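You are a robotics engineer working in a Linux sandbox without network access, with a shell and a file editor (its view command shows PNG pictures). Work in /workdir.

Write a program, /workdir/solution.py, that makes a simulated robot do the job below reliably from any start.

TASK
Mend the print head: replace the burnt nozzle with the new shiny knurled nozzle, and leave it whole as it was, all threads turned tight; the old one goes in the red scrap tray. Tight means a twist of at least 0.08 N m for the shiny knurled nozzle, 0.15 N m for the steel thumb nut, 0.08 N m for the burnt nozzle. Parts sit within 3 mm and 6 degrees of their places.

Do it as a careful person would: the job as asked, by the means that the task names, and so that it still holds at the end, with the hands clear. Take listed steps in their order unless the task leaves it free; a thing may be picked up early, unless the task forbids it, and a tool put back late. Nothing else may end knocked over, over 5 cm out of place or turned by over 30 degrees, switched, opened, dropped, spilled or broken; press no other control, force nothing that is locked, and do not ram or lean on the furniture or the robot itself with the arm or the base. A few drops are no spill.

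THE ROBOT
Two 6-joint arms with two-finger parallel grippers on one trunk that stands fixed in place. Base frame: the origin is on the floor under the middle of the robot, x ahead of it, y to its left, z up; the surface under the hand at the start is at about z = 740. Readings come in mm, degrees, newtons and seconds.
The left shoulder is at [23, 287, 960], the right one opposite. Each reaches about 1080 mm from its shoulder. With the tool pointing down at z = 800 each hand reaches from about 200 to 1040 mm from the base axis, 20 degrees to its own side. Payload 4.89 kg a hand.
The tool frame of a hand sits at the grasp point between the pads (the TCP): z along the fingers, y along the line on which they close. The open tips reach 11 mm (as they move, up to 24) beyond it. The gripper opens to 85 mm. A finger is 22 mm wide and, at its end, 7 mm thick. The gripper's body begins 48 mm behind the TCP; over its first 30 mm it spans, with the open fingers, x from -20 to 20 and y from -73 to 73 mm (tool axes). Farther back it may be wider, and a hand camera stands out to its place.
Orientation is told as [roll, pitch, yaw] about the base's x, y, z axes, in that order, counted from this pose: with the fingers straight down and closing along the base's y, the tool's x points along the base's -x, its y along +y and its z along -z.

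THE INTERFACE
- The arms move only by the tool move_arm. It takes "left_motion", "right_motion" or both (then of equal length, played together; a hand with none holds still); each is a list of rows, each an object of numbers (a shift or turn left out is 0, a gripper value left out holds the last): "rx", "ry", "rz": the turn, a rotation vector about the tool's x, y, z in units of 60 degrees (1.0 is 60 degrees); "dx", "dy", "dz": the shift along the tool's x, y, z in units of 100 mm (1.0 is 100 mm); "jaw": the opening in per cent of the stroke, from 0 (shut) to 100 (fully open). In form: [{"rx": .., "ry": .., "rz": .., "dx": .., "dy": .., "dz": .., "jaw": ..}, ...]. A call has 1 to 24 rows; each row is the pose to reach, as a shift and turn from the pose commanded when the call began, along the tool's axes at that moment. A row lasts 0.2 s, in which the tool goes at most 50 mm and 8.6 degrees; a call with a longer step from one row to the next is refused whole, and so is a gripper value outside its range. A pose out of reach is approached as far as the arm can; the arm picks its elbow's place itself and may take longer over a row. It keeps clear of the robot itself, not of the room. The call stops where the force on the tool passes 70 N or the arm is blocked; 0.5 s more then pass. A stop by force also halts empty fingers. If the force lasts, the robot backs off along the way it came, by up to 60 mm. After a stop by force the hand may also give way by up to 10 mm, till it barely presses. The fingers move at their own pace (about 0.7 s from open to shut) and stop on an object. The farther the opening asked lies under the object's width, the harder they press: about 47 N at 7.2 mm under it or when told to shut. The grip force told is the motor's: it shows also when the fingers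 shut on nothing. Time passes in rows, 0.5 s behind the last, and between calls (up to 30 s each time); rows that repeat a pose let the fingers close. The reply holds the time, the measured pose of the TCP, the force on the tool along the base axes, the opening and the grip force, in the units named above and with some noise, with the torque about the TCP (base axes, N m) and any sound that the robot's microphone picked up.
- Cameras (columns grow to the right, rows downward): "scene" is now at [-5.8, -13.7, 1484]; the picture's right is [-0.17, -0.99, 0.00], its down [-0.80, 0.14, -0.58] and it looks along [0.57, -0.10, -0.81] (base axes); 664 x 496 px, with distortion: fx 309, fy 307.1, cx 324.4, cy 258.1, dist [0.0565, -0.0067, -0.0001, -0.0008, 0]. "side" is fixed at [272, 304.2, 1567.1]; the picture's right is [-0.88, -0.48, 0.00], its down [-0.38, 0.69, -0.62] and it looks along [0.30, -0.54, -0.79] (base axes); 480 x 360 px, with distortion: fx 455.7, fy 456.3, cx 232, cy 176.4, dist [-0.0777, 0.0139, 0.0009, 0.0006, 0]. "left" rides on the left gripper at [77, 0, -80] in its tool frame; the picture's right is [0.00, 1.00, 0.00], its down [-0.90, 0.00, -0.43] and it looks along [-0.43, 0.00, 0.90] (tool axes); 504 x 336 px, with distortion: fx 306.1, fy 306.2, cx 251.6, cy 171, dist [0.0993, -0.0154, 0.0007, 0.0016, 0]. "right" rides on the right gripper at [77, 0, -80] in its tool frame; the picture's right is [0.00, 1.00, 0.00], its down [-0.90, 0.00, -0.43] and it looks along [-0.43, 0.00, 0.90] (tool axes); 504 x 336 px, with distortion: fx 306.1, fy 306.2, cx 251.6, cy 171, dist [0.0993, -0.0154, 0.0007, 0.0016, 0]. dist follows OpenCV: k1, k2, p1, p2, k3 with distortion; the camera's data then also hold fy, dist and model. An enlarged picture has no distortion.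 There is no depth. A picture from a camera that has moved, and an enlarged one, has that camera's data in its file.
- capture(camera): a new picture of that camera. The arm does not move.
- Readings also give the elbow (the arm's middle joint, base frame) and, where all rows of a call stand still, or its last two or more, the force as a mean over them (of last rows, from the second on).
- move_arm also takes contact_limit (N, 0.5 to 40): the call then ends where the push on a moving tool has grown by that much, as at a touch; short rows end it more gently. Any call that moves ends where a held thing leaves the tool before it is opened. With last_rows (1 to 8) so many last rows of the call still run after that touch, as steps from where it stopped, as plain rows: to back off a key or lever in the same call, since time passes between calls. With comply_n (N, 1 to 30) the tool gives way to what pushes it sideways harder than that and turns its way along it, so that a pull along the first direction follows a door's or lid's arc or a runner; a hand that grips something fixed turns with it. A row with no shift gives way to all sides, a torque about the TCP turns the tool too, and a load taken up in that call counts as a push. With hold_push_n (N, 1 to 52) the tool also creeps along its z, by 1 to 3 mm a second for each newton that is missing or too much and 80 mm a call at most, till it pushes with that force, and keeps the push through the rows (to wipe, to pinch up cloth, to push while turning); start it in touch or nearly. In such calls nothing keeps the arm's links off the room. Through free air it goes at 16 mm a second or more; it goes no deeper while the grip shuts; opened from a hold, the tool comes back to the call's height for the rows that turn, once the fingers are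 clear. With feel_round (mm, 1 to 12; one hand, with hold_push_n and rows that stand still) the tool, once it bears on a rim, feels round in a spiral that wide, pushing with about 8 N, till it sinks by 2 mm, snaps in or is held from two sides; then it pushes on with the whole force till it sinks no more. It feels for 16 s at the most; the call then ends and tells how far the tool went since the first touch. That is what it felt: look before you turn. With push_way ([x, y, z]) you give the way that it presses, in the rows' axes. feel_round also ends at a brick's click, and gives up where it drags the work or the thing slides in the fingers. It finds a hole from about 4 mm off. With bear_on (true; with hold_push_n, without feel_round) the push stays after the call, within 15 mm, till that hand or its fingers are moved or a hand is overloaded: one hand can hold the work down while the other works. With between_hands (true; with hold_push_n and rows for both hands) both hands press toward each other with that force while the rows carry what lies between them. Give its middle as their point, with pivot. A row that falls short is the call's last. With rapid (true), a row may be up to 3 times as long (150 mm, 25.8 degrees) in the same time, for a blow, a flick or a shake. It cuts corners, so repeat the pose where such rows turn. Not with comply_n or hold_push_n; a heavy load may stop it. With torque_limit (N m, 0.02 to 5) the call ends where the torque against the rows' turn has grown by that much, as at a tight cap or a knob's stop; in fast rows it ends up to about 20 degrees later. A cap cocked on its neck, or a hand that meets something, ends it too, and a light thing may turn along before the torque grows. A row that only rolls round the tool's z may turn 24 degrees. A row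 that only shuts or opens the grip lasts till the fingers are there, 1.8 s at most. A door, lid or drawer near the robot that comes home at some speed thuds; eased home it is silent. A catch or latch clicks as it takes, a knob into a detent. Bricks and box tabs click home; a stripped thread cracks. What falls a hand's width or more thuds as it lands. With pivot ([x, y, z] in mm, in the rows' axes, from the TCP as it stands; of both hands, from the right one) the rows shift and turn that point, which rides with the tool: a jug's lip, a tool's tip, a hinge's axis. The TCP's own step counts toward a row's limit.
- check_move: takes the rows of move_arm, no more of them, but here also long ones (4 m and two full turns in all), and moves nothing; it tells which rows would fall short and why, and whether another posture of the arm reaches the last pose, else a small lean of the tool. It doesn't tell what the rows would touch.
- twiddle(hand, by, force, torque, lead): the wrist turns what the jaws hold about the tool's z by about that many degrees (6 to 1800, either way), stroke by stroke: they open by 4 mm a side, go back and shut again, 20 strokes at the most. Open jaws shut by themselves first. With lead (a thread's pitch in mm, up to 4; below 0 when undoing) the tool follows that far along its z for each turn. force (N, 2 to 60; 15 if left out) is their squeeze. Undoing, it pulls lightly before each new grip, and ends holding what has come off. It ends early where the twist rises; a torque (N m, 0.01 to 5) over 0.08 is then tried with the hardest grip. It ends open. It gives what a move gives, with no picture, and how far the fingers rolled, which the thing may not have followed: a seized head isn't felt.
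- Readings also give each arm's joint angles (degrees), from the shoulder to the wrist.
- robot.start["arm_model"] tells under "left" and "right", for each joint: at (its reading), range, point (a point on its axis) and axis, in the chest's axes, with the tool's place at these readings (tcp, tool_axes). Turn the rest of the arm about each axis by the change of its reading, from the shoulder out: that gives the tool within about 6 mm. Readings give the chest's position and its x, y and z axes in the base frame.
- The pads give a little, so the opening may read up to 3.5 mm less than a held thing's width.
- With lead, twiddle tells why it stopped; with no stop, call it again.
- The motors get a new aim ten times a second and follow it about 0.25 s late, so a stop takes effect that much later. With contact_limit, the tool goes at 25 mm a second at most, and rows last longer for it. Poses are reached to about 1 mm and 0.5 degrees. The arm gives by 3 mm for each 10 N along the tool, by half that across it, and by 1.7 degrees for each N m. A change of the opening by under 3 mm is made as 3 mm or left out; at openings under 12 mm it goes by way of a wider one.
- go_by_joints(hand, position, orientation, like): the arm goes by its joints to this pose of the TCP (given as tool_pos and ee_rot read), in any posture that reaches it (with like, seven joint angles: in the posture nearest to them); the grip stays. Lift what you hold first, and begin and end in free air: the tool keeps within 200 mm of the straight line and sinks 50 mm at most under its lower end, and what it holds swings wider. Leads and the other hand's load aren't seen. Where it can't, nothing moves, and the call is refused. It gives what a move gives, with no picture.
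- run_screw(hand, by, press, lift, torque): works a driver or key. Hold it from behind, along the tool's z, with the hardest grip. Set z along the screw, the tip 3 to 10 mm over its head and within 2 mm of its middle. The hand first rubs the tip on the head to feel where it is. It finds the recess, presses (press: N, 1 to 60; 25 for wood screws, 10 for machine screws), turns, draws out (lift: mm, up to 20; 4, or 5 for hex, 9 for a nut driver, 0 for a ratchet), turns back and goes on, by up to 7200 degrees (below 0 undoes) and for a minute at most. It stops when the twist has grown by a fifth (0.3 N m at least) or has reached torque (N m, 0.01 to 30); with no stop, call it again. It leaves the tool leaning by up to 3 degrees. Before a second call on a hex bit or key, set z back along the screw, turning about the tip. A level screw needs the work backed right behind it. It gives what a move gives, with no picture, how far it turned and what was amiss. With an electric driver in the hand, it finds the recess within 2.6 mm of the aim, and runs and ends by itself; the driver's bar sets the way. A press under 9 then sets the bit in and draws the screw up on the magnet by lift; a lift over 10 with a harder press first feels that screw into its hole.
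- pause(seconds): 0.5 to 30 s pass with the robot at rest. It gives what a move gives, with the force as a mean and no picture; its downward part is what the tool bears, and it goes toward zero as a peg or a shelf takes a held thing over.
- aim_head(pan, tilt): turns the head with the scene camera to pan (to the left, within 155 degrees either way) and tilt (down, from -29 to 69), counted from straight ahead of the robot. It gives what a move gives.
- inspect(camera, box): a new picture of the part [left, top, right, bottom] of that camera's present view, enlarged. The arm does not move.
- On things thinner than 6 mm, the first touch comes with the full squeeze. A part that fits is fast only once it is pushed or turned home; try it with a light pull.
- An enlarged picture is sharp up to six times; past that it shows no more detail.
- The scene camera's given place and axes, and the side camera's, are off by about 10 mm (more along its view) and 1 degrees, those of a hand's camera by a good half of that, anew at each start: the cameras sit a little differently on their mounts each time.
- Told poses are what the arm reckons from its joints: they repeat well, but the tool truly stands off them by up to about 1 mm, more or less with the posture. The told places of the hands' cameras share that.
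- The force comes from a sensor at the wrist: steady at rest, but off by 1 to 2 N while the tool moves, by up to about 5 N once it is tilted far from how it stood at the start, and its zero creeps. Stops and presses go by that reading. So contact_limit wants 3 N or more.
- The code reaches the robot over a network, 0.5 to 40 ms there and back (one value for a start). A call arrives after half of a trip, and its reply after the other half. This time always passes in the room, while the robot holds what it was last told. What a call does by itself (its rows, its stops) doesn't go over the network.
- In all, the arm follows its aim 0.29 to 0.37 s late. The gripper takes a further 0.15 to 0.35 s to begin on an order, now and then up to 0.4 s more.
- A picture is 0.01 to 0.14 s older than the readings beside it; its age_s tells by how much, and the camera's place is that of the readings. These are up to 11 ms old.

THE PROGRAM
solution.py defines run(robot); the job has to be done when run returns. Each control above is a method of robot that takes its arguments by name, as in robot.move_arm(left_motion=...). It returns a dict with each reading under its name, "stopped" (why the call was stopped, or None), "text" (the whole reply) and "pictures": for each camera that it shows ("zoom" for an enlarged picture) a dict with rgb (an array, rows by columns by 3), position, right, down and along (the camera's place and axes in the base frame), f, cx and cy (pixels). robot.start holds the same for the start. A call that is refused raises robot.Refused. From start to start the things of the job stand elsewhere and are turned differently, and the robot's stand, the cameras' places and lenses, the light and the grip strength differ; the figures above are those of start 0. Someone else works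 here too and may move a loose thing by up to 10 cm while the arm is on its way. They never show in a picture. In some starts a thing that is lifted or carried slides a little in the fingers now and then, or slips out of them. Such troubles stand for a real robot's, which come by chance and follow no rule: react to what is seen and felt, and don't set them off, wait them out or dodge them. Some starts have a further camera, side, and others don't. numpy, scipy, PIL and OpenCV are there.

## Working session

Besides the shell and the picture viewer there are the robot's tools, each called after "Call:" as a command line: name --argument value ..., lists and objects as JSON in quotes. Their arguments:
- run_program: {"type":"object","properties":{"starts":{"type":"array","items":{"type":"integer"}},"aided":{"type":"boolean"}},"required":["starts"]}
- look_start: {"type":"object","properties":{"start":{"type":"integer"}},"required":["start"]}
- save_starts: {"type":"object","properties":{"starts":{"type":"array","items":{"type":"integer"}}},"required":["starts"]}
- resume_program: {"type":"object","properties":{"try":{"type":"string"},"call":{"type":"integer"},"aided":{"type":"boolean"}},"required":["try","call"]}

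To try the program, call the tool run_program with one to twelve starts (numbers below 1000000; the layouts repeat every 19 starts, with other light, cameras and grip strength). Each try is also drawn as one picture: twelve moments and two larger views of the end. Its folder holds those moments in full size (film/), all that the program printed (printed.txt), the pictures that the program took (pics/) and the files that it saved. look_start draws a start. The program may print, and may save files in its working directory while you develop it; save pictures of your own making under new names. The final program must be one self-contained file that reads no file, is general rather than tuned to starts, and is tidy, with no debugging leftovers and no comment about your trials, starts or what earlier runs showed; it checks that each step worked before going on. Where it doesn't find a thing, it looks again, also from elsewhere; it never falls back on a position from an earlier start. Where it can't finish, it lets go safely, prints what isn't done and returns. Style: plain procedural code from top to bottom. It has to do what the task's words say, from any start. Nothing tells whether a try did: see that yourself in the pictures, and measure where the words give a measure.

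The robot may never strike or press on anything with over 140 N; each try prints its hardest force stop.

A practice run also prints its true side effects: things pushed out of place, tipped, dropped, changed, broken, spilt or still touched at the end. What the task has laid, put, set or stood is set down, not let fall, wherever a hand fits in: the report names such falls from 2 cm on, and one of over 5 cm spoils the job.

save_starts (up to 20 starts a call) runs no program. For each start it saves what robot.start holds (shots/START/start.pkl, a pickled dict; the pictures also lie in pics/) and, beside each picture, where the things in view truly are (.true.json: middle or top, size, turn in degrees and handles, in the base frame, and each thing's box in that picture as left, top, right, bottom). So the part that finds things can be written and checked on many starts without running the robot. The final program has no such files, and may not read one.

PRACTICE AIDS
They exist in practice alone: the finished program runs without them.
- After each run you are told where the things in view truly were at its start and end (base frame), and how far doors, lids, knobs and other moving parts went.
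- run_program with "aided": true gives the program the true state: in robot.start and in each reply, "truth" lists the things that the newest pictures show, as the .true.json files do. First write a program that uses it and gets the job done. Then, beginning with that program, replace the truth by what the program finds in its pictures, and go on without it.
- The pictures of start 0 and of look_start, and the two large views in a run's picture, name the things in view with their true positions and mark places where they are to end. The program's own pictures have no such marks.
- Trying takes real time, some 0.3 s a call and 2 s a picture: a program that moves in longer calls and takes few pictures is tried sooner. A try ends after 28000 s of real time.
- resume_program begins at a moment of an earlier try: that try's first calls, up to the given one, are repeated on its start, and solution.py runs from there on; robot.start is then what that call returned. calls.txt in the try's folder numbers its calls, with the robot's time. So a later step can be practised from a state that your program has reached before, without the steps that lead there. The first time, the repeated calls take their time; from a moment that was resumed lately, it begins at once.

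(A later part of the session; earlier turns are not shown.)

```bash
cd /workdir && wc -l p/*.py && cat p/1_shapes.py p/2_*.py
```

```text
  138 p/1_shapes.py
  159 p/2_vision.py
  157 p/3_arm.py
  121 p/4_map.py
  260 p/5_find.py
  315 p/6_hands.py
  224 p/7_job.py
 1374 total
"""Mend the print head with the left arm: nut, duct, sock and burnt nozzle off; new nozzle, sock, duct and nut on.

Lengths are in mm, angles in degrees. A pose is a pair (place, frame). The hand frame has its origin at the TCP,
x pointing away from the hand's camera, y along the closing line and z from the fingers to the wrist;
its orientation is given as angles (yaw, roll, lean).
"""
import itertools
from types import SimpleNamespace

import cv2
import numpy as np
from scipy import ndimage
from scipy.optimize import least_squares
from scipy.spatial.transform import Rotation

S = SimpleNamespace()  # what the program knows so far
UP = np.array([0., 0., 1.])
TOOL = np.diag([-1., 1., -1.])  # the tool's axes in the hand frame


class Trouble(Exception):
    """A step could not be done."""


# ---------------------------------------------------------------- geometry

def way(angle):
    return np.array([np.cos(np.radians(angle)), np.sin(np.radians(angle)), 0.])


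def heading(vector):
    return np.degrees(np.arctan2(vector[1], vector[0]))


def near(angle, middle):
    return middle + (angle - middle + 180) % 360 - 180


def apart(a, b):
    """Distance as seen from above."""
    return np.linalg.norm((a - b)[..., :2], axis=-1)


def turned(rotation):
    return Rotation.from_rotvec(rotation, degrees=True).as_matrix()


def framed(yaw, roll=0, lean=0):
    return Rotation.from_euler('ZXY', [yaw, roll, lean], degrees=True).as_matrix()


def tilt_of(frame):
    return np.degrees(np.arccos(np.clip(frame[2, 2], -1, 1)))


def pitch_of(frame):
    """How far the frame's z axis is swung about y."""
    return np.degrees(np.arctan2(frame[0, 2], frame[2, 2]))


def circle(radius, z, x=0.):
    turn = np.arange(40) * np.pi / 20
    return np.c_[x + radius * np.cos(turn), radius * np.sin(turn), np.full(40, z)]


def lathe(*profile):
    """Convex pieces of a round body, from points (radius, z) of its profile."""
    return [np.vstack([circle(*a), circle(*b)]) for a, b in zip(profile, profile[1:]) if b[1] > a[1]]


def block(x0, x1, y, z0, z1):
    return np.array([(x, side * y, z) for x in (x0, x1) for side in (-1, 1) for z in (z0, z1)], float)


def rounded(x, y, radius, z):
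    """A rectangle of half-sizes x and y with round corners."""
    points = circle(radius, z)
    return points + np.sign(points + 1e-6) * [x - radius, y - radius, 0]


# ---------------------------------------------------------------- the things
# A part has its origin in the middle of the cylinder that is gripped, with z up as it sits on the head.
#   solids, rims, under: its convex pieces, and the edges that show on its top and on its underside
#   weights: how much the three tones count for its edges;  colour: bounds of its tones against the table's
#   rests: roll, lean and height of its origin for each way it can lie;  seat: that height when it is in place
#   width, opening: the jaws on it and clear of it;  depth: how far the finger tips go past its origin on its seat
#   rise: how high it is lifted to clear its seat;  loose: how high it may stand when put on, before it is made fast
#   tight: the twist in N m that makes its thread tight;  pose: where it was last known to be

STUD = 54.  # from the head's axis to the stud, which lies along the head's -x
NUT = SimpleNamespace(
    name='thumb nut', solids=lathe((7, -9), (7, -4.3), (10.5, -4.3), (10.5, 4.8), (9.5, 6)),
    rims=[circle(9.53, 6.1), circle(3.17, 6)], under=[circle(7, -9), circle(3.17, -9)],
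    weights=(1, 1, 1), colour=[(-0.35, 0.15), (-0.3, 0.55), (-3, 3)],
    rests=[(0, 0, 9), (0, 180, 6), (0, 90, 11)], seat=88.,
    width=22.1, opening=32, depth=1.5, rise=11, loose=8, tight=0.15, pose=None)
DUCT = SimpleNamespace(
    name='cooling duct',
    solids=lathe((20, -11), (20, 6.7), (17.5, 10)) + [block(-33, -15, 9, -11, 0), block(-50, -30, 9.2, -11, -6),
                                                      np.vstack([circle(11.4, z, -STUD) for z in (-11, -6)])],
    rims=[circle(13.6, 9.6), circle(3.2, -6, -STUD)], under=[circle(16.3, -11), circle(3.9, -11, -STUD)],
    weights=(1, 1, 0.3), colour=[(0, 0.9), (-1.5, 0.05), (-3, 3)],
    rests=[(0, 0, 11), (0, 180, 10), (90, 0, 20), (-90, 0, 20), (0, 90, 20)], seat=85.,
    width=40., opening=54, depth=5., rise=33, loose=3, tight=None, pose=None)
SOCK = SimpleNamespace(
    name='silicone sock', solids=lathe((15, -12), (15, -9), (13.15, -9), (13.15, 10.5), (4.25, 13.3)),
    rims=[circle(4.25, 13.3)], under=[circle(15, -12)],
    weights=(1, 1, 0.4), colour=[(-3, -0.25), (0.25, 3), (-3, 3)],
    rests=[(0, 0, 12), (0, 180, 13.3), (0, 94, 14)], seat=90.,
    width=25.9, opening=42, depth=4., rise=29, loose=8, tight=None, pose=None)
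NEW = SimpleNamespace(
    name='new nozzle',
    solids=lathe((2.1, -20.5), (2.85, -19.5), (2.85, -4.5), (7.4, -4.5), (7.4, 5), (3.4, 5), (3.4, 7.9), (0.6, 12)),
    rims=[], under=[], weights=(1, 1, 0.25), colour=[(0, 0.9), (-3, -0.3), (-3, 3)],
    rests=[(0, 90, 7.3), (0, 134, 8.8), (0, 0, 20.5)], seat=94.5,
    width=14.7, opening=26, depth=3.5, rise=16, loose=8, tight=0.08, pose=None)
OLD = SimpleNamespace(**dict(vars(NEW), name='burnt nozzle', weights=(1, 1, 1),
                             colour=[(-0.3, 0.6), (-0.3, 0.5), (-4, -0.4)]))
TRAY = SimpleNamespace(
    name='scrap tray', solids=[np.vstack([rounded(41, 36, 7, -12), rounded(42.5, 37.5, 8.5, 11.4)])],
    rims=[rounded(39.7, 34.7, 5.7, 12)], under=[], weights=(1, 1, 0.3), colour=[(0.1, 3), (-0.15, 1), (-3, 3)],
    rests=[(0, 0, 12)], pose=None)
PARTS = [NUT, DUCT, SOCK, OLD, NEW]
NOZZLES = [OLD, NEW]
# The hole and the round end of the duct's tab, which goes over the stud.
TAB = SimpleNamespace(solids=[], rims=[circle(3.2, -6, -STUD), circle(11.4, -6, -STUD)], weights=DUCT.weights)

# The fixed head, with its origin on the table: plate, body, fan box, heater boss and stud.
HEAD = SimpleNamespace(solids=[block(-83, 37, 40, 0, 5), block(-66, -20, 13, 0, 74), *lathe((29, 0), (29, 74)),
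                               *lathe((9.5, 74), (9.5, 90)), block(-STUD - 3, -STUD + 3, 3, 74, 90)], pose=None)
# The circles on top of the whole head, on its axis and on the stud, and all that shows of it from above.
MARK_LEVEL = 97.
MARKS = [SimpleNamespace(solids=[], rims=[circle(4.25, 6.4), circle(13.15, 3.5)], weights=(1, 1, 0.7)),
         SimpleNamespace(solids=[], rims=[circle(3.17, -3), circle(9.53, -2.8)], weights=(1, 1, 1))]
WHOLE = SimpleNamespace(solids=[piece + DUCT.seat * UP for piece in DUCT.solids], weights=(1, 1, 0.5),
                        rims=[rim + [x, 0, MARK_LEVEL] for mark, x in zip(MARKS, (0, -STUD)) for rim in mark.rims])


# ---------------------------------------------------------------- fitting shapes to pictures

def camera_of(picture):
    """Place and axes of the camera, with the error of its mount (a shift and a turn) taken in."""
    frame = np.array([picture['right'], picture['down'], picture['along']], float)
    return picture['position'] + S.mount_error[:3] @ frame, turned(S.mount_error[3:]) @ frame


def project(picture, points):
    eye, frame = camera_of(picture)
    seen = (points - eye) @ frame.T
    x, y = seen[..., 0] / seen[..., 2], seen[..., 1] / seen[..., 2]
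    k1, k2, p1, p2, k3 = picture.get('dist', np.zeros(5))
    r2 = np.minimum(x * x + y * y, 3)
    gain = 1 + r2 * (k1 + r2 * (k2 + r2 * k3))
    u = x * gain + 2 * p1 * x * y + p2 * (r2 + 2 * x * x)
    v = y * gain + p1 * (r2 + 2 * y * y) + 2 * p2 * x * y
    return np.stack([picture['cx'] + picture['f'] * u, picture['cy'] + picture.get('fy', picture['f']) * v], -1)


def on_level(picture, pixel, z):
    """The point at height z that a pixel shows."""
    eye, frame = camera_of(picture)
    lens = np.array([[picture['f'], 0, picture['cx']], [0, picture.get('fy', picture['f']), picture['cy']], [0, 0, 1.]])
    flat = cv2.undistortPoints(np.array([[pixel]], float), lens, np.array(picture.get('dist', np.zeros(5)), float))
    ray = np.append(flat.ravel(), 1) @ frame
    return eye + ray * (z - eye[2]) / ray[2]


def pixels_per_mm(picture, place):
    eye, frame = camera_of(picture)
    return picture['f'] / ((place - eye) @ frame[2])


def tones(picture, blur=0.7):
    """Logarithms of red to green, of blue to green, and of green."""
    level = np.log(cv2.GaussianBlur(picture['rgb'].astype(np.float32), (0, 0), blur) + 12)
    return np.dstack([level[..., 0] - level[..., 1], level[..., 2] - level[..., 1], level[..., 1]])


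def slopes(picture, shape, scale, blur):
    """The change of tone per mm, along the rows and then along the columns."""
    tone = tones(picture, max(0.7, blur * scale)) * np.float32(shape.weights)
    return np.dstack(np.gradient(tone, axis=(1, 0))) * scale


def across(gradient, normals):
    return np.linalg.norm(gradient[..., :3] * normals[..., :1] + gradient[..., 3:] * normals[..., 1:], axis=-1)


def outline(picture, shape, pose):
    """Points of the shape that show as edges, and their normals in the picture."""
    place, frame = pose
    facing = (camera_of(picture)[0] - place) @ frame[:, 2] > 0
    loops = []
    for piece in shape.solids + (shape.rims if facing else shape.under):
        pixels = project(picture, place + piece @ frame.T)
        order = cv2.convexHull(pixels.astype(np.float32), returnPoints=False).ravel()
        side = np.roll(pixels[order], -1, 0) - pixels[order]
        normal = side[:, ::-1] * [1, -1] / np.linalg.norm(side, axis=1, keepdims=True).clip(1e-9)
        loops.append((piece[order], pixels[order], normal))
    points, normals = [], []
    for i, (corners, _, normal) in enumerate(loops):
        side = np.roll(corners, -1, 0) - corners
        length = np.r_[0, np.cumsum(np.linalg.norm(side, axis=1))]
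        at = np.interp(np.arange(0.3, length[-1], 0.9), length, np.arange(len(length)))
        edge = at.astype(int)
        spots = corners[edge] + side[edge] * (at - edge)[:, None]
        outside = project(picture, place + spots @ frame.T) + 1.5 * normal[edge]
        free = np.ones(len(spots), bool)
        for j, (_, other, outward) in enumerate(loops[:len(shape.solids)]):
            if j != i and i < len(shape.solids):
                free &= (outside @ outward.T - (other * outward).sum(1)).max(1) > 0
        points.append(spots[free])
        normals.append(normal[edge][free])
    return np.vstack(points), np.vstack(normals)


def search(picture, shape, poses, span):
    """The score and pose of the best match among these poses, each slid level by up to span."""
    scale = pixels_per_mm(picture, poses[0][0])
    shrink = min(1., 2.2 / scale)
    gradient = cv2.resize(slopes(picture, shape, scale, 0.45), None, fx=shrink, fy=shrink)
    wide = int(span * scale * shrink) + 1
    answers = []
    for angle in range(0, 180, 15):
        along, other = across(gradient, way(angle)[:2]), across(gradient, way(angle + 90)[:2])
        answers.append(np.pad((along - other).clip(0) / (along + 0.12), 2 * wide + 1))
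    best = (0, poses[0])
    for place, frame in poses:
        points, normals = outline(picture, shape, (place, frame))
        pixels = np.rint((project(picture, place + points @ frame.T) + 0.5) * shrink - 0.5).astype(int) + wide + 1
        total = np.zeros((2 * wide + 1, 2 * wide + 1), np.float32)
        for (u, v), normal in zip(pixels.clip(0), normals):
            window = answers[round(heading(normal) / 15) % 12][v:v + 2 * wide + 1, u:u + 2 * wide + 1]
            if window.shape == total.shape:
                total += window / len(points)
        if total.max() > best[0]:
            row, column = np.unravel_index(total.argmax(), total.shape)
            pixel = project(picture, place) + (np.array([column, row]) - wide) / shrink
            best = (total.max(), (on_level(picture, pixel, place[2]), frame))
    return best


def edges(picture, shape, pose, span):
    """For each point of the outline: its normal, the pixel of the edge within span of it, and how clear that is."""
    scale = pixels_per_mm(picture, pose[0])
    points, normals = outline(picture, shape, pose)
    pixels = project(picture, pose[0] + points @ pose[1].T)
    steps = np.linspace(-span, span, 41)
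    probes = (pixels[:, None] + normals[:, None] * steps[:, None] * scale).astype(np.float32)
    gradient = slopes(picture, shape, scale, 0.18)
    gradient = np.dstack([cv2.remap(gradient[..., k], probes, None, cv2.INTER_LINEAR) for k in range(6)])
    strength = across(gradient, normals[:, None])
    clear = (strength - across(gradient, normals[:, None, ::-1] * [1, -1])).clip(0) / (strength + 0.2)
    peak = (strength >= np.roll(strength, 1, 1)) & (strength >= np.roll(strength, -1, 1))
    peak[:, [0, -1]] = False
    best = np.arange(len(points)), (peak * clear * strength ** 0.3 * np.exp(-0.5 * (steps / span) ** 2)).argmax(1)
    return points, normals / scale, probes[best], clear[best] * peak[best]


def shifted(pose, change):
    return pose[0] + change[:3], turned(change[3:]) @ pose[1]


def misses(picture, pose, found):
    points, normals, pixels, _ = found
    return ((project(picture, pose[0] + points @ pose[1].T) - pixels) * normals).sum(1)


def refine(pictures, shape, pose, freedom):
    """The quality (0 to 1) and pose of the closest fit; freedom holds the likely shifts and turns about x, y, z."""
    def residue(amount):
        trial = shifted(pose, amount * freedom)
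        return np.concatenate([misses(picture, trial, each) for picture, each in zip(pictures, found)])

    amount = np.zeros(6)
    for span in (2., 1.2, 0.7):
        found = [edges(picture, shape, shifted(pose, amount * freedom), span) for picture in pictures]
        clear = np.concatenate([each[3] for each in found])
        amount = least_squares(lambda a: np.r_[residue(a) * clear * 4 / span, a], amount, loss='cauchy').x
    return np.mean(clear * (np.abs(residue(amount)) < 0.45)), shifted(pose, amount * freedom)


def painted(size, corners):
    """A mask of the convex hull of these pixels."""
    mask = np.zeros(size[:2], np.uint8)
    return cv2.fillConvexPoly(mask, cv2.convexHull(np.rint(corners.clip(-2000, 2000)).astype(np.int32)), 1) > 0


def silhouette(picture, solids, pose):
    return np.any([painted(picture['rgb'].shape, project(picture, pose[0] + piece @ pose[1].T)) for piece in solids], 0)


def coloured_like(thing, tone):
    low, high = np.array(thing.colour).T + S.table_tone
    return ((low <= tone) & (tone <= high)).all(-1)
```

```bash
cd /workdir && cat p/3_*.py p/4_*.py
```

```text
# ---------------------------------------------------------------- moving the hand

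SHOULDER = np.array([60., 420., 0.])  # under the left arm's first joint
SAFE = 160  # the height above the table at which the hand, and what it holds, clears the head


def act(control, **arguments):
    reply = getattr(S.robot, control)(**arguments)
    if 'left_tool_pos' in reply:
        S.now = reply
    return reply


def tcp():
    return np.array(S.now['left_tool_pos'], float)


def hand_frame():
    return Rotation.from_euler('xyz', S.now['left_ee_rot'], degrees=True).as_matrix()


def jaw_width():
    return S.now['left_gripper_width']


def tip_reach(width):
    """How far the finger tips lie beyond the TCP at this opening."""
    return np.interp(width, [22, 28, 35, 45, 60, 85], [23.9, 23.4, 22.8, 21.4, 18.6, 10.5])


def middle_yaw(place):
    """The yaw at which the last joint is in the middle of its range, with the hand over this place."""
    return heading(place - SHOULDER) + np.degrees(np.arcsin(min(1, 134 / apart(place, SHOULDER))))


def wrist_yaw(yaw, place):
    """This yaw as the last joint can take it."""
    return near(yaw, middle_yaw(place))


def take_bearings(share=1.):
    """Bring the pose that the next rows count from toward the measured one."""
    angles = Rotation.from_matrix(hand_frame()).as_euler('ZXY', degrees=True)
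    S.aim = S.aim + share * (tcp() - S.aim)
    S.angles = S.angles + share * near(angles - S.angles, 0)


def rows_along(path, **grip):
    """The rows of a call that leads through these poses, each a place and angles."""
    rows, base, last = [], framed(*S.angles) @ TOOL, np.zeros(3)
    for pose in path:
        turn = Rotation.from_matrix(base.T @ framed(*pose[3:]) @ TOOL).as_rotvec(degrees=True)
        if np.linalg.norm(turn - last) > 180:
            turn *= 1 - 360 / np.linalg.norm(turn)
        numbers, last = np.r_[(pose[:3] - S.aim) @ base / 100, turn / 60].tolist(), turn
        rows.append(dict(zip(('dx', 'dy', 'dz', 'rx', 'ry', 'rz'), numbers), **grip))
    return rows


def move(place, angles=None, jaw=None, step=40, **options):
    """Go straight to a pose, by at most step mm a row. Tells whether a touch stopped it."""
    start = np.r_[S.aim, S.angles]
    change = np.r_[place, S.angles if angles is None else angles] - start
    count = int(max(np.linalg.norm(change[:3]) / step, np.linalg.norm(change[3:]) / 8)) + 1
    path = [start + change * min(1, (i + 1) / count) for i in range(count + 1)]
    grip = {} if jaw is None else {'jaw': jaw / 0.85}
    for first in range(0, len(path), 21):
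        stretch = path[first:first + 21]
        reply = act('move_arm', left_motion=rows_along(stretch, **grip), **options)
        S.aim, S.angles = stretch[-1][:3], stretch[-1][3:]
        if reply['stopped'] or 'out of reach' in reply['text']:
            take_bearings()
            if 'as much as was asked' in reply['text']:
                return True
            raise Trouble(reply['stopped'] or 'a pose was out of reach')
    take_bearings(0.4)
    return False


def jaws(opening):
    act('move_arm', left_motion=[{'jaw': opening / 0.85}])


def station(place, yaw, height):
    """Place and angles of the upright hand at this height, as near to this place and yaw as the arm allows."""
    reach = np.interp(height, [SAFE, 380], [890, 810])
    place = SHOULDER + (place - SHOULDER) * min(1, reach / apart(place, SHOULDER))
    middle = middle_yaw(place)
    return np.r_[place[:2], S.table + height], [np.clip(near(yaw, middle), middle - 168, middle + 168), 0, 0]


def over(place):
    """The point from which the leaning hand comes down to a place."""
    return np.r_[place[:2], min(place[2] + 50, S.table + SAFE)]


def travel(place, yaw, height=SAFE, jaw=None):
    """Rise clear of the table and go over a place, with the hand upright."""
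    if S.aim[2] < S.table + SAFE - 3 or abs(S.angles[2]) > 8:
        move(over(S.aim))
        move(*station(S.aim, S.angles[0], SAFE))
    move(*station(place, yaw, height), jaw)


def come_down(place, angles):
    """Lean the hand that stands over a place and lower it there. Tells whether the way was free."""
    leaning = np.r_[place[:2], min(over(place)[2], S.aim[2])]
    angles = [wrist_yaw(angles[0], place), *angles[1:]]
    return not (move(leaning, angles, contact_limit=15) or move(place, contact_limit=15))


def approach(place, angles, jaw):
    travel(place, angles[0], jaw=jaw)
    return come_down(place, angles)


def first_in_reach(options):
    """The best option that the arm can approach; each begins with its score and the hand's place and angles."""
    for option in sorted(options, key=lambda option: -option[0]):
        place, angles = option[1], [wrist_yaw(option[2][0], option[1]), *option[2][1:]]
        above = over(place + 38 * framed(*angles)[:, 2] + 20 * UP)
        path = np.linspace(np.r_[S.aim, S.angles], np.r_[station(place, angles[0], SAFE)], 6)[1:]
        path = [*path, np.r_[above, angles], np.r_[place, angles]]
        if 'fall short' not in act('check_move', left_motion=rows_along(path))['text']:
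            return option
    raise Trouble('the place is out of reach')


def twist(**arguments):
    """Turn what is between the jaws, stroke by stroke. Tells why it stopped, if it did."""
    reply = act('twiddle', hand='left', **arguments)
    joints = S.now['left_joint angles']
    S.angles[0] = joints[6] - joints[0]
    take_bearings()
    return reply['stopped'] or ''


def from_hand(picture):
    """A picture of the hand's camera, placed by the tool's told pose, so that eye and fingers agree."""
    placed = {key: hand_frame() @ vector for key, vector in S.mount.items()}
    return {**picture, **placed, 'position': tcp() + placed['position']}


def wide_picture():
    return from_hand(act('capture', camera='left')['pictures']['left'])


def close_up(place, half):
    """An enlarged picture that reaches half mm each way from this place."""
    camera = from_hand(S.camera)
    size = np.array(camera['rgb'].shape[1::-1])
    reach = np.minimum(max(28, half * pixels_per_mm(camera, place)) * np.array([1.5, 1]), size / 2)
    middle = np.clip(project(camera, place), reach, size - reach)
    box = np.r_[middle - reach, middle + reach].astype(int).tolist()
    return from_hand(act('inspect', camera='left', box=box)['pictures']['zoom'])


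# ---------------------------------------------------------------- the map of the table

CELL = 2.
BRINK = 1  # the height given to what lies beyond the table's edge: no place for a part, but not in the hand's way
SPAN = np.arange(-340, 341, CELL)
GRID = np.stack(np.meshgrid(SPAN, SPAN, [0.]), -1)[:, :, 0]  # the map's cells, from the foot of the head's axis


def cells():
    return HEAD.pose[0] + GRID


def footprint(points):
    return painted(GRID.shape, ((points - HEAD.pose[0])[:, :2] - SPAN[0]) / CELL)


def laid_on_table(picture, lowest_row, height):
    """The picture's tones on the map's cells; not a number where the head or the fingers hide them."""
    tone = tones(picture, 1.)
    hidden = silhouette(picture, HEAD.solids[1:], HEAD.pose)
    for part in PARTS:
        if part.pose and on_seat(part, part.pose):
            hidden |= silhouette(picture, part.solids, part.pose)
    hidden[int(lowest_row):] = True
    tone[ndimage.binary_dilation(hidden, iterations=3, border_value=1)] = np.nan
    pixels = project(picture, cells() + height * UP).astype(np.float32)
    return cv2.remap(tone, pixels, None, cv2.INTER_LINEAR, borderValue=(np.nan,) * 3)


def map_table(views):
    """Find the bare table, the colours on it, and how high the unknown things on it may be."""
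    rough = []
    for picture, lowest_row in views:
        red, blue, level = np.moveaxis(laid_on_table(picture, lowest_row, 0), 2, 0)
        even = ndimage.gaussian_filter([4 * red + 2.2 * blue, 1.2 * blue, 0.8 * level], (0, 0.8, 0.8), truncate=2)
        rough.append(3 * np.linalg.norm(np.gradient(even, axis=(1, 2)), axis=(0, 1)))
    rough = np.ma.masked_invalid(rough)
    smooth = np.ma.median(rough, 0).filled(1) < 0.21
    labels = ndimage.label(CELL * ndimage.distance_transform_edt(smooth & (rough.max(0).filled(1) < 0.27)) > 12)[0]
    core = np.isin(labels, labels[apart(GRID, 0 * UP) < 100]) & (labels > 0)
    if not core.any():
        raise Trouble('no bare table is in sight')
    S.bare = ndimage.binary_dilation(core, iterations=14, mask=smooth)
    S.colours = np.array([laid_on_table(*view, 8) for view in views])
    if S.first_bare is None:
        S.first_bare, S.table_tone = S.bare, np.nanmedian(S.colours[:, S.bare], (0, 1))
    depth = CELL * ndimage.distance_transform_edt(~S.bare)
    behind = (GRID @ HEAD.pose[1][:, 1] < -120) & ~ndimage.binary_fill_holes(S.bare)  # where the leaflet stands
    tallest = np.select([behind, footprint(cells()[S.bare])], [270, 75], BRINK)
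    S.clutter = np.minimum(18 + 3 * depth, tallest) * (depth > CELL)
    for thing in [HEAD, TRAY] + PARTS:
        if thing.pose:
            explain(thing)


def survey(centre):
    """Map the table from four pictures taken high over a place."""
    views = []
    for yaw in sorted((-135, -45, 45, 135), reverse=bool(S.angles[0] > middle_yaw(centre))):
        yaw += middle_yaw(centre)
        travel(centre + 30 * way(yaw), yaw, 300, jaw=None if S.held else 85)
        picture = wide_picture()
        tips = tcp() + hand_frame() @ [-13, 0, -tip_reach(jaw_width()) - (15 if S.held else 0)]
        views.append((picture, project(picture, tips)[1]))
    map_table(views)


def distance_from(thing):
    """How far each cell lies from a known thing."""
    place, frame = thing.pose
    covered = np.any([footprint(place + piece @ frame.T) for piece in thing.solids], 0)
    return CELL * ndimage.distance_transform_edt(~covered)


def explain(thing):
    """Take a known thing out of the clutter, whose heights are only guessed."""
    S.clutter[(distance_from(thing) < 12) & (S.clutter > BRINK)] = 0


def heights(without):
    """How high things stand on each cell, leaving one thing out."""
    height = S.clutter.copy()
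    for thing in [TRAY, HEAD] + PARTS:
        if thing.pose and thing is not without:
            place, frame = thing.pose
            for piece in thing.solids:
                points = place + piece @ frame.T
                height = np.maximum(height, footprint(points) * (points[:, 2].max() - S.table))
            if thing is TRAY:
                height[footprint(place + TRAY.rims[0] @ frame.T)] = 4
    return height


def room_around(height):
    """How far each cell lies from the nearest thing."""
    return CELL * ndimage.distance_transform_edt(height == 0)


def obstacles(height, place):
    """Points on the tops and sides of what stands around a place, closer together near it."""
    foot = ndimage.minimum_filter(height, 5)[::2, ::2]
    tops = (cells() + height[..., None] * UP)[::2, ::2]
    chosen = apart(tops, place) < 150
    chosen[::4, ::4] = True
    standing = (tops[..., 2] - S.table).clip(0) * chosen
    return np.vstack([tops[standing - down > np.maximum(foot - 1, 0)] - down * UP for down in range(0, 120, 12)])


def clearance(points, place, angles, opening):
    """The least gap between the hand at this pose and these points. The table counts only where it is very near."""
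    half, frame = opening / 2, framed(*angles)
    boxes = [(-11, 11, half + 8, -24, -5), (-13, 13, half + 15, -5, 4), (-14, 14, half + 22, 4, 13),
             (-20, 20, half + 32, 13, 32), (-20, 20, 67, 32, 82), (-45, 45, 45, 82, 380), (-102, -20, 25, 58, 110)]
    local = (points - place) @ frame
    gap = 6 * min((place + block(*box) @ frame.T)[:, 2].min() - S.table for box in boxes[3:])
    for x0, x1, y, z0, z1 in boxes:
        out = np.abs(local - [(x0 + x1) / 2, 0, (z0 + z1) / 2]) - [(x1 - x0) / 2, y, (z1 - z0) / 2]
        gap = (np.linalg.norm(out.clip(0), axis=1) + out.max(1).clip(None, 0)).min(initial=gap)
    return gap
```

```bash
cd /workdir && cat p/5_*.py
```

```text
# ---------------------------------------------------------------- finding the head

def head_sightings(picture):
    """Places where the picture shows a small round blue patch; those near the robot and next to orange come first."""
    red, blue, _ = np.moveaxis(tones(picture, 0.6), 2, 0)
    blueness = blue - red
    labels, count = ndimage.label(blueness > np.maximum(0.25, 0.3 * ndimage.maximum_filter(blueness, 9)))
    found = []
    for label in range(1, count + 1):
        pixels = np.argwhere(labels == label)[:, ::-1]
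        place = on_level(picture, pixels.mean(0), S.table + 100)
        scale, size = pixels_per_mm(picture, place), np.ptp(pixels, axis=0).max() + 1
        in_reach = 350 < place[0] < 850 and -300 < place[1] < 500
        if in_reach and 14 * scale < size < 48 * scale and len(pixels) > 0.25 * size ** 2:
            around = ndimage.binary_dilation(labels == label, iterations=int(8 * scale) + 2)
            orange = np.percentile(-blueness[around], 90)
            found.append((apart(place, 0 * UP) - 400 * min(orange, 0.8), place))
    return [place for _, place in sorted(found, key=lambda each: each[0])]


def outlooks():
    """Wide pictures of the table, from ever new places."""
    yield act('capture', camera='scene')['pictures']['scene']
    for place in np.array([(500, 200), (700, 200), (700, -100), (500, -100)], float):
        travel(place, 0, 380)
        yield wide_picture()
    for pan in (25, -25):
        act('aim_head', pan=pan, tilt=50)
        yield act('capture', camera='scene')['pictures']['scene']


def find_head():
    """Find the head and the way its duct points, from a height that clears all that is on the table."""
    for outlook in outlooks():
        for guess in head_sightings(outlook)[:3]:
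            travel(guess, S.angles[0], 340, jaw=85)
            for place in head_sightings(wide_picture()):
                if apart(place, guess) < 70:
                    picture = close_up(place, 75)
                    poses = [(np.r_[place[:2], S.table], framed(yaw)) for yaw in range(0, 360, 3)]
                    foot, frame = search(picture, WHOLE, poses, 10)[1]
                    poses = [(foot + z * UP, framed(yaw) @ frame) for yaw in range(-6, 7) for z in range(-20, 21, 5)]
                    score, (foot, frame) = search(picture, WHOLE, poses, 10)
                    if score > 0.36:
                        HEAD.pose = np.r_[foot[:2], S.table], frame
                        return
    raise Trouble('the print head is not in sight')


def calibrate(pictures, doubt):
    """Fit the error of the camera's mount and the head's pose to pictures of the circles on the head's top,
    which may show up to doubt mm from where they are expected."""
    def mark_poses(unknowns):
        S.mount_error = unknowns[:6]
        HEAD.pose = np.r_[unknowns[6:8], S.table], framed(unknowns[8])
        return [(HEAD.pose[0] + HEAD.pose[1] @ [x, 0, MARK_LEVEL], np.eye(3)) for _ in pictures for x in (0, -STUD)]

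    def centre_errors(unknowns):
        poses = mark_poses(unknowns)
        return [(project(picture, pose[0]) - pixel) / 2 for (picture, _), pose, pixel in zip(pairs, poses, centres)]

    def edge_errors(unknowns):
        poses = mark_poses(unknowns)
        return [misses(picture, pose, each) * each[3] / 0.15 for (picture, _), pose, each in zip(pairs, poses, found)]

    def solve(errors, unknowns, loss):
        return least_squares(lambda u: np.concatenate(errors(u) + [u[:3] / 6, u[3:6] / 0.6]), unknowns, loss=loss).x

    unknowns = np.r_[S.mount_error, HEAD.pose[0][:2], heading(HEAD.pose[1][:, 0])]
    pairs = [(picture, mark) for picture in pictures for mark in MARKS]
    centres = [project(picture, search(picture, mark, [pose], doubt)[1][0])
               for (picture, mark), pose in zip(pairs, mark_poses(unknowns))]
    for loss in ('soft_l1', 'cauchy'):
        unknowns = solve(centre_errors, unknowns, loss)
    for span in (1.2, 0.8, 0.6):
        found = [edges(picture, mark, pose, span) for (picture, mark), pose in zip(pairs, mark_poses(unknowns))]
        unknowns = solve(edge_errors, unknowns, 'cauchy')
    errors = [misses(picture, pose, each) for (picture, _), pose, each in zip(pairs, mark_poses(unknowns), found)]
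    if np.median(np.abs(np.concatenate(errors))) > 0.26:
        raise Trouble('the pictures of the head do not agree')


def measure_head():
    """Measure the head from eight sides and by a touch on its nut, and map the table around it."""
    S.mount_error = np.zeros(6)
    find_head()
    pictures = []
    middle = HEAD.pose[0] + HEAD.pose[1] @ [-STUD / 2, 0, MARK_LEVEL]
    for turn, side in ((135, 50), (45, -50), (-45, 50), (-135, -50)):
        yaw = middle_yaw(middle) + turn
        travel(middle + side * way(yaw + 90), yaw, 270)
        pictures.append(close_up(middle, 68))
    calibrate(pictures, 40)
    middle = HEAD.pose[0] + HEAD.pose[1] @ [-STUD / 2, 0, MARK_LEVEL]
    for turn, x in ((-90, 0), (-90, -STUD), (90, -STUD), (90, 0)):
        yaw = heading(HEAD.pose[1][:, 0]) + turn
        travel(HEAD.pose[0] + HEAD.pose[1] @ [x, 0, 0] + 12 * way(yaw), yaw)
        move(np.r_[S.aim[:2], S.table + 150])
        pictures.append(close_up(middle, 45))
    calibrate(pictures, 14)
    nut_top = seat_of(NUT)[0] + (6 + tip_reach(0)) * UP
    travel(nut_top, S.angles[0], jaw=0)
    move(nut_top + 15 * UP)
    if not move(nut_top - 15 * UP, step=1.5, contact_limit=4):
        raise Trouble('the nut was not felt')
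    S.table += tcp()[2] - nut_top[2] + 0.2
    calibrate(pictures, 14)
    for part in (NUT, DUCT, SOCK, OLD):
        part.pose = seat_of(part)
    survey(HEAD.pose[0])


# ---------------------------------------------------------------- finding loose things

def seat_of(part):
    place, frame = HEAD.pose
    return place + frame @ [-STUD if part is NUT else 0, 0, part.seat], frame


def on_seat(part, pose):
    """Whether it stands on its own place on the head, be it loosely."""
    seat = seat_of(part)[0]
    return apart(pose[0], seat) < 3 and -4 < pose[0][2] - seat[2] < 13 and tilt_of(pose[1]) < 15


def lowest_point(thing, pose):
    return (pose[0] + np.vstack(thing.solids) @ pose[1].T)[:, 2].min()


def bounds(thing, pose):
    """Middle and radius of a ball around it."""
    points = np.vstack(thing.solids)
    middle = (points.min(0) + points.max(0)) / 2
    return pose[0] + pose[1] @ middle, np.linalg.norm(points - middle, axis=1).max()


def looks_like(thing, picture, pose):
    """Whether the shape is filled with the thing's colour. Brass must also end there, as it is much like orange."""
    match = coloured_like(thing, tones(picture))
    outside = ndimage.distance_transform_edt(~silhouette(picture, thing.solids, pose)) / pixels_per_mm(picture, pose[0])
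    inside, around = match[outside == 0], match[(outside > 1.5) & (outside < 5)]
    return around.size > 0 and inside.sum() > (0.35 + around.mean() * (thing is NEW)) * inside.size


def edged_all_round(thing, picture, pose):
    """How well the worse four of the outline's eight sectors lie on edges."""
    found = edges(picture, thing, pose, 0.7)
    good = found[3] * (np.abs(misses(picture, pose, found)) < 0.45)
    sector = (heading((found[2] - project(picture, bounds(thing, pose)[0])).T) // 45 % 8).astype(int)
    return np.sort(np.bincount(sector, good, 8) / np.bincount(sector, minlength=8).clip(1))[:4].mean()


def plausible(thing, pose):
    """Whether it rests on its seat, on top of the head, or on the table, plate or tray and outside the head's body."""
    x, y, _ = (pose[0] - HEAD.pose[0]) @ HEAD.pose[1]
    level = lowest_point(thing, pose) - S.table
    if np.hypot(x, y) < 33 or (-70 < x < 0 and abs(y) < 17):
        return on_seat(thing, pose) or 71 < level < 98
    return -6 < level < 10


def examine(thing, place):
    """Look from two sides at a place on the surface under it. Gives the thing's pose if it is there."""
    radius = bounds(thing, (place, np.eye(3)))[1]
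    height = max(SAFE, place[2] - S.table + 110, 4 * radius)
    facing = heading(place - HEAD.pose[0]) + (180 if apart(place, HEAD.pose[0]) < 110 else 0)
    if apart(place, station(place, 0, height)[0]) > 20:
        facing = heading(place - SHOULDER)
    yaws = sorted((facing - 45, facing + 45), key=lambda yaw: abs(wrist_yaw(yaw, place) - S.angles[0]))
    travel(place, yaws[0], height, jaw=None if S.held else 85)
    first = close_up(place + 10 * UP, radius + 22)
    matches = []
    for roll, lean, level in thing.rests:
        round_top = thing not in (DUCT, TRAY) and lean % 180 == 0
        frames = [framed(yaw, roll, lean) for yaw in range(0, 1 if round_top else 180 if thing is TRAY else 360, 8)]
        poses = [(np.r_[(place - bounds(thing, (0, frame))[0])[:2], place[2] + level], frame) for frame in frames]
        score, pose = search(first, thing, poses, 24)
        if score > 0.2 and looks_like(thing, first, pose):
            matches.append((score, pose))
    if not matches:
        return None
    top_score, pose = max(matches, key=lambda match: match[0])
    travel(bounds(thing, pose)[0], yaws[1], height)
    second = close_up(pose[0], np.linalg.norm(np.vstack(thing.solids), axis=1).max() + 12)
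    fits = []
    for score, (spot, frame) in matches:
        if score > 0.6 * top_score:
            poses = [(spot, frame @ framed(yaw)) for yaw in range(0, 360 if thing is DUCT else 1, 4)]
            poses = [pose for pose in poses if lowest_point(thing, pose) > place[2] - 12]
            other, frame = search(second, thing, poses, 12)[1]
            eyes = camera_of(first)[0], camera_of(second)[0]
            rays = np.c_[spot - eyes[0], eyes[1] - other]
            crossing = eyes[0] + rays[:, 0] * np.linalg.lstsq(rays, eyes[1] - eyes[0], rcond=None)[0][0]
            fits.append(refine([first, second], thing, (crossing, frame), [2, 2, 2, 3, 3, 6]))
    for quality, pose in sorted(fits, key=lambda fit: -fit[0]):
        small = thing in (NUT, OLD, NEW) and not on_seat(thing, pose)
        if small and np.mean([edged_all_round(thing, picture, pose) for picture in (first, second)]) < 0.18:
            continue
        easily_mistaken = small and thing is not NUT and tilt_of(pose[1]) < 20
        if quality > (0.5 if not plausible(thing, pose) else 0.42 if easily_mistaken else 0.3):
            return pose
    return None


def still_there(thing):
    """Take another look from where the hand is, and touch up the thing's pose if it has stayed."""
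    middle, radius = bounds(thing, thing.pose)
    quality, pose = refine([close_up(middle, radius + 6)], thing, thing.pose, [1, 1, 0, 0, 0, 2])
    if quality > 0.22:
        thing.pose = pose
    return quality > 0.22


def likely_places(thing):
    """Places on the map where a lone patch of the thing's size stands out; new, near and well coloured ones first."""
    size = np.sqrt(footprint(HEAD.pose[0] + np.vstack(thing.solids) @ framed(0, *thing.rests[0][:2]).T).sum())
    seen = np.isfinite(S.colours[..., 0]).sum(0).clip(1)
    patch = coloured_like(thing, S.colours).sum(0) / seen * ~S.bare + 0.3 * (S.clutter > 0)
    for other in PARTS:
        if other.pose and other is not thing:
            patch[distance_from(other) < 7] = 0
    patch = ndimage.gaussian_filter(patch, size / 3) - ndimage.gaussian_filter(patch, size)
    found = []
    for cell in np.argwhere((patch == ndimage.maximum_filter(patch, int(size) + 4)) & (patch > 0.04)):
        place = cells()[tuple(cell)]
        distance = apart(cells(), place) / (CELL * size)
        lone = np.mean(S.clutter[(distance > 0.9) & (distance < 1.3)] == 0)
        new = S.first_bare[distance < 0.5].mean()
        if lone > 0.1:
            nearness = np.exp(-apart(place, HEAD.pose[0]) / 200)
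            found.append((patch[tuple(cell)] * lone ** 2 * (1 + 3 * new) * nearness, place))
    return [place for _, place in sorted(found, key=lambda each: -each[0])]


def places_to_look(thing):
    """Where it was last, then where new surveys of an ever wider part of the table suggest, and on the head."""
    if thing.pose:
        yield np.r_[bounds(thing, thing.pose)[0][:2], lowest_point(thing, thing.pose)]
    else:
        yield from likely_places(thing)[:3]
    for shift in ((0, 0), (0, -150), (-100, 70), (100, 70)):
        survey(HEAD.pose[0] + np.r_[shift, 0])
        yield from likely_places(thing)[:4]
        if shift == (0, 0) and thing.pose and thing is not TRAY:
            yield from (HEAD.pose[0] + HEAD.pose[1] @ [x, 0, 80] for x in (0, -30, -STUD))
            yield from (HEAD.pose[0] + HEAD.pose[1] @ [x, y, 5] for x in (-60, 10) for y in (-35, 35))
            if TRAY.pose:
                yield TRAY.pose[0] - 8 * UP


def locate(thing):
    for place in places_to_look(thing):
        pose = examine(thing, place)
        if pose:
            thing.pose = pose
            explain(thing)
            return pose
    raise Trouble(f'the {thing.name} is not in sight')
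```

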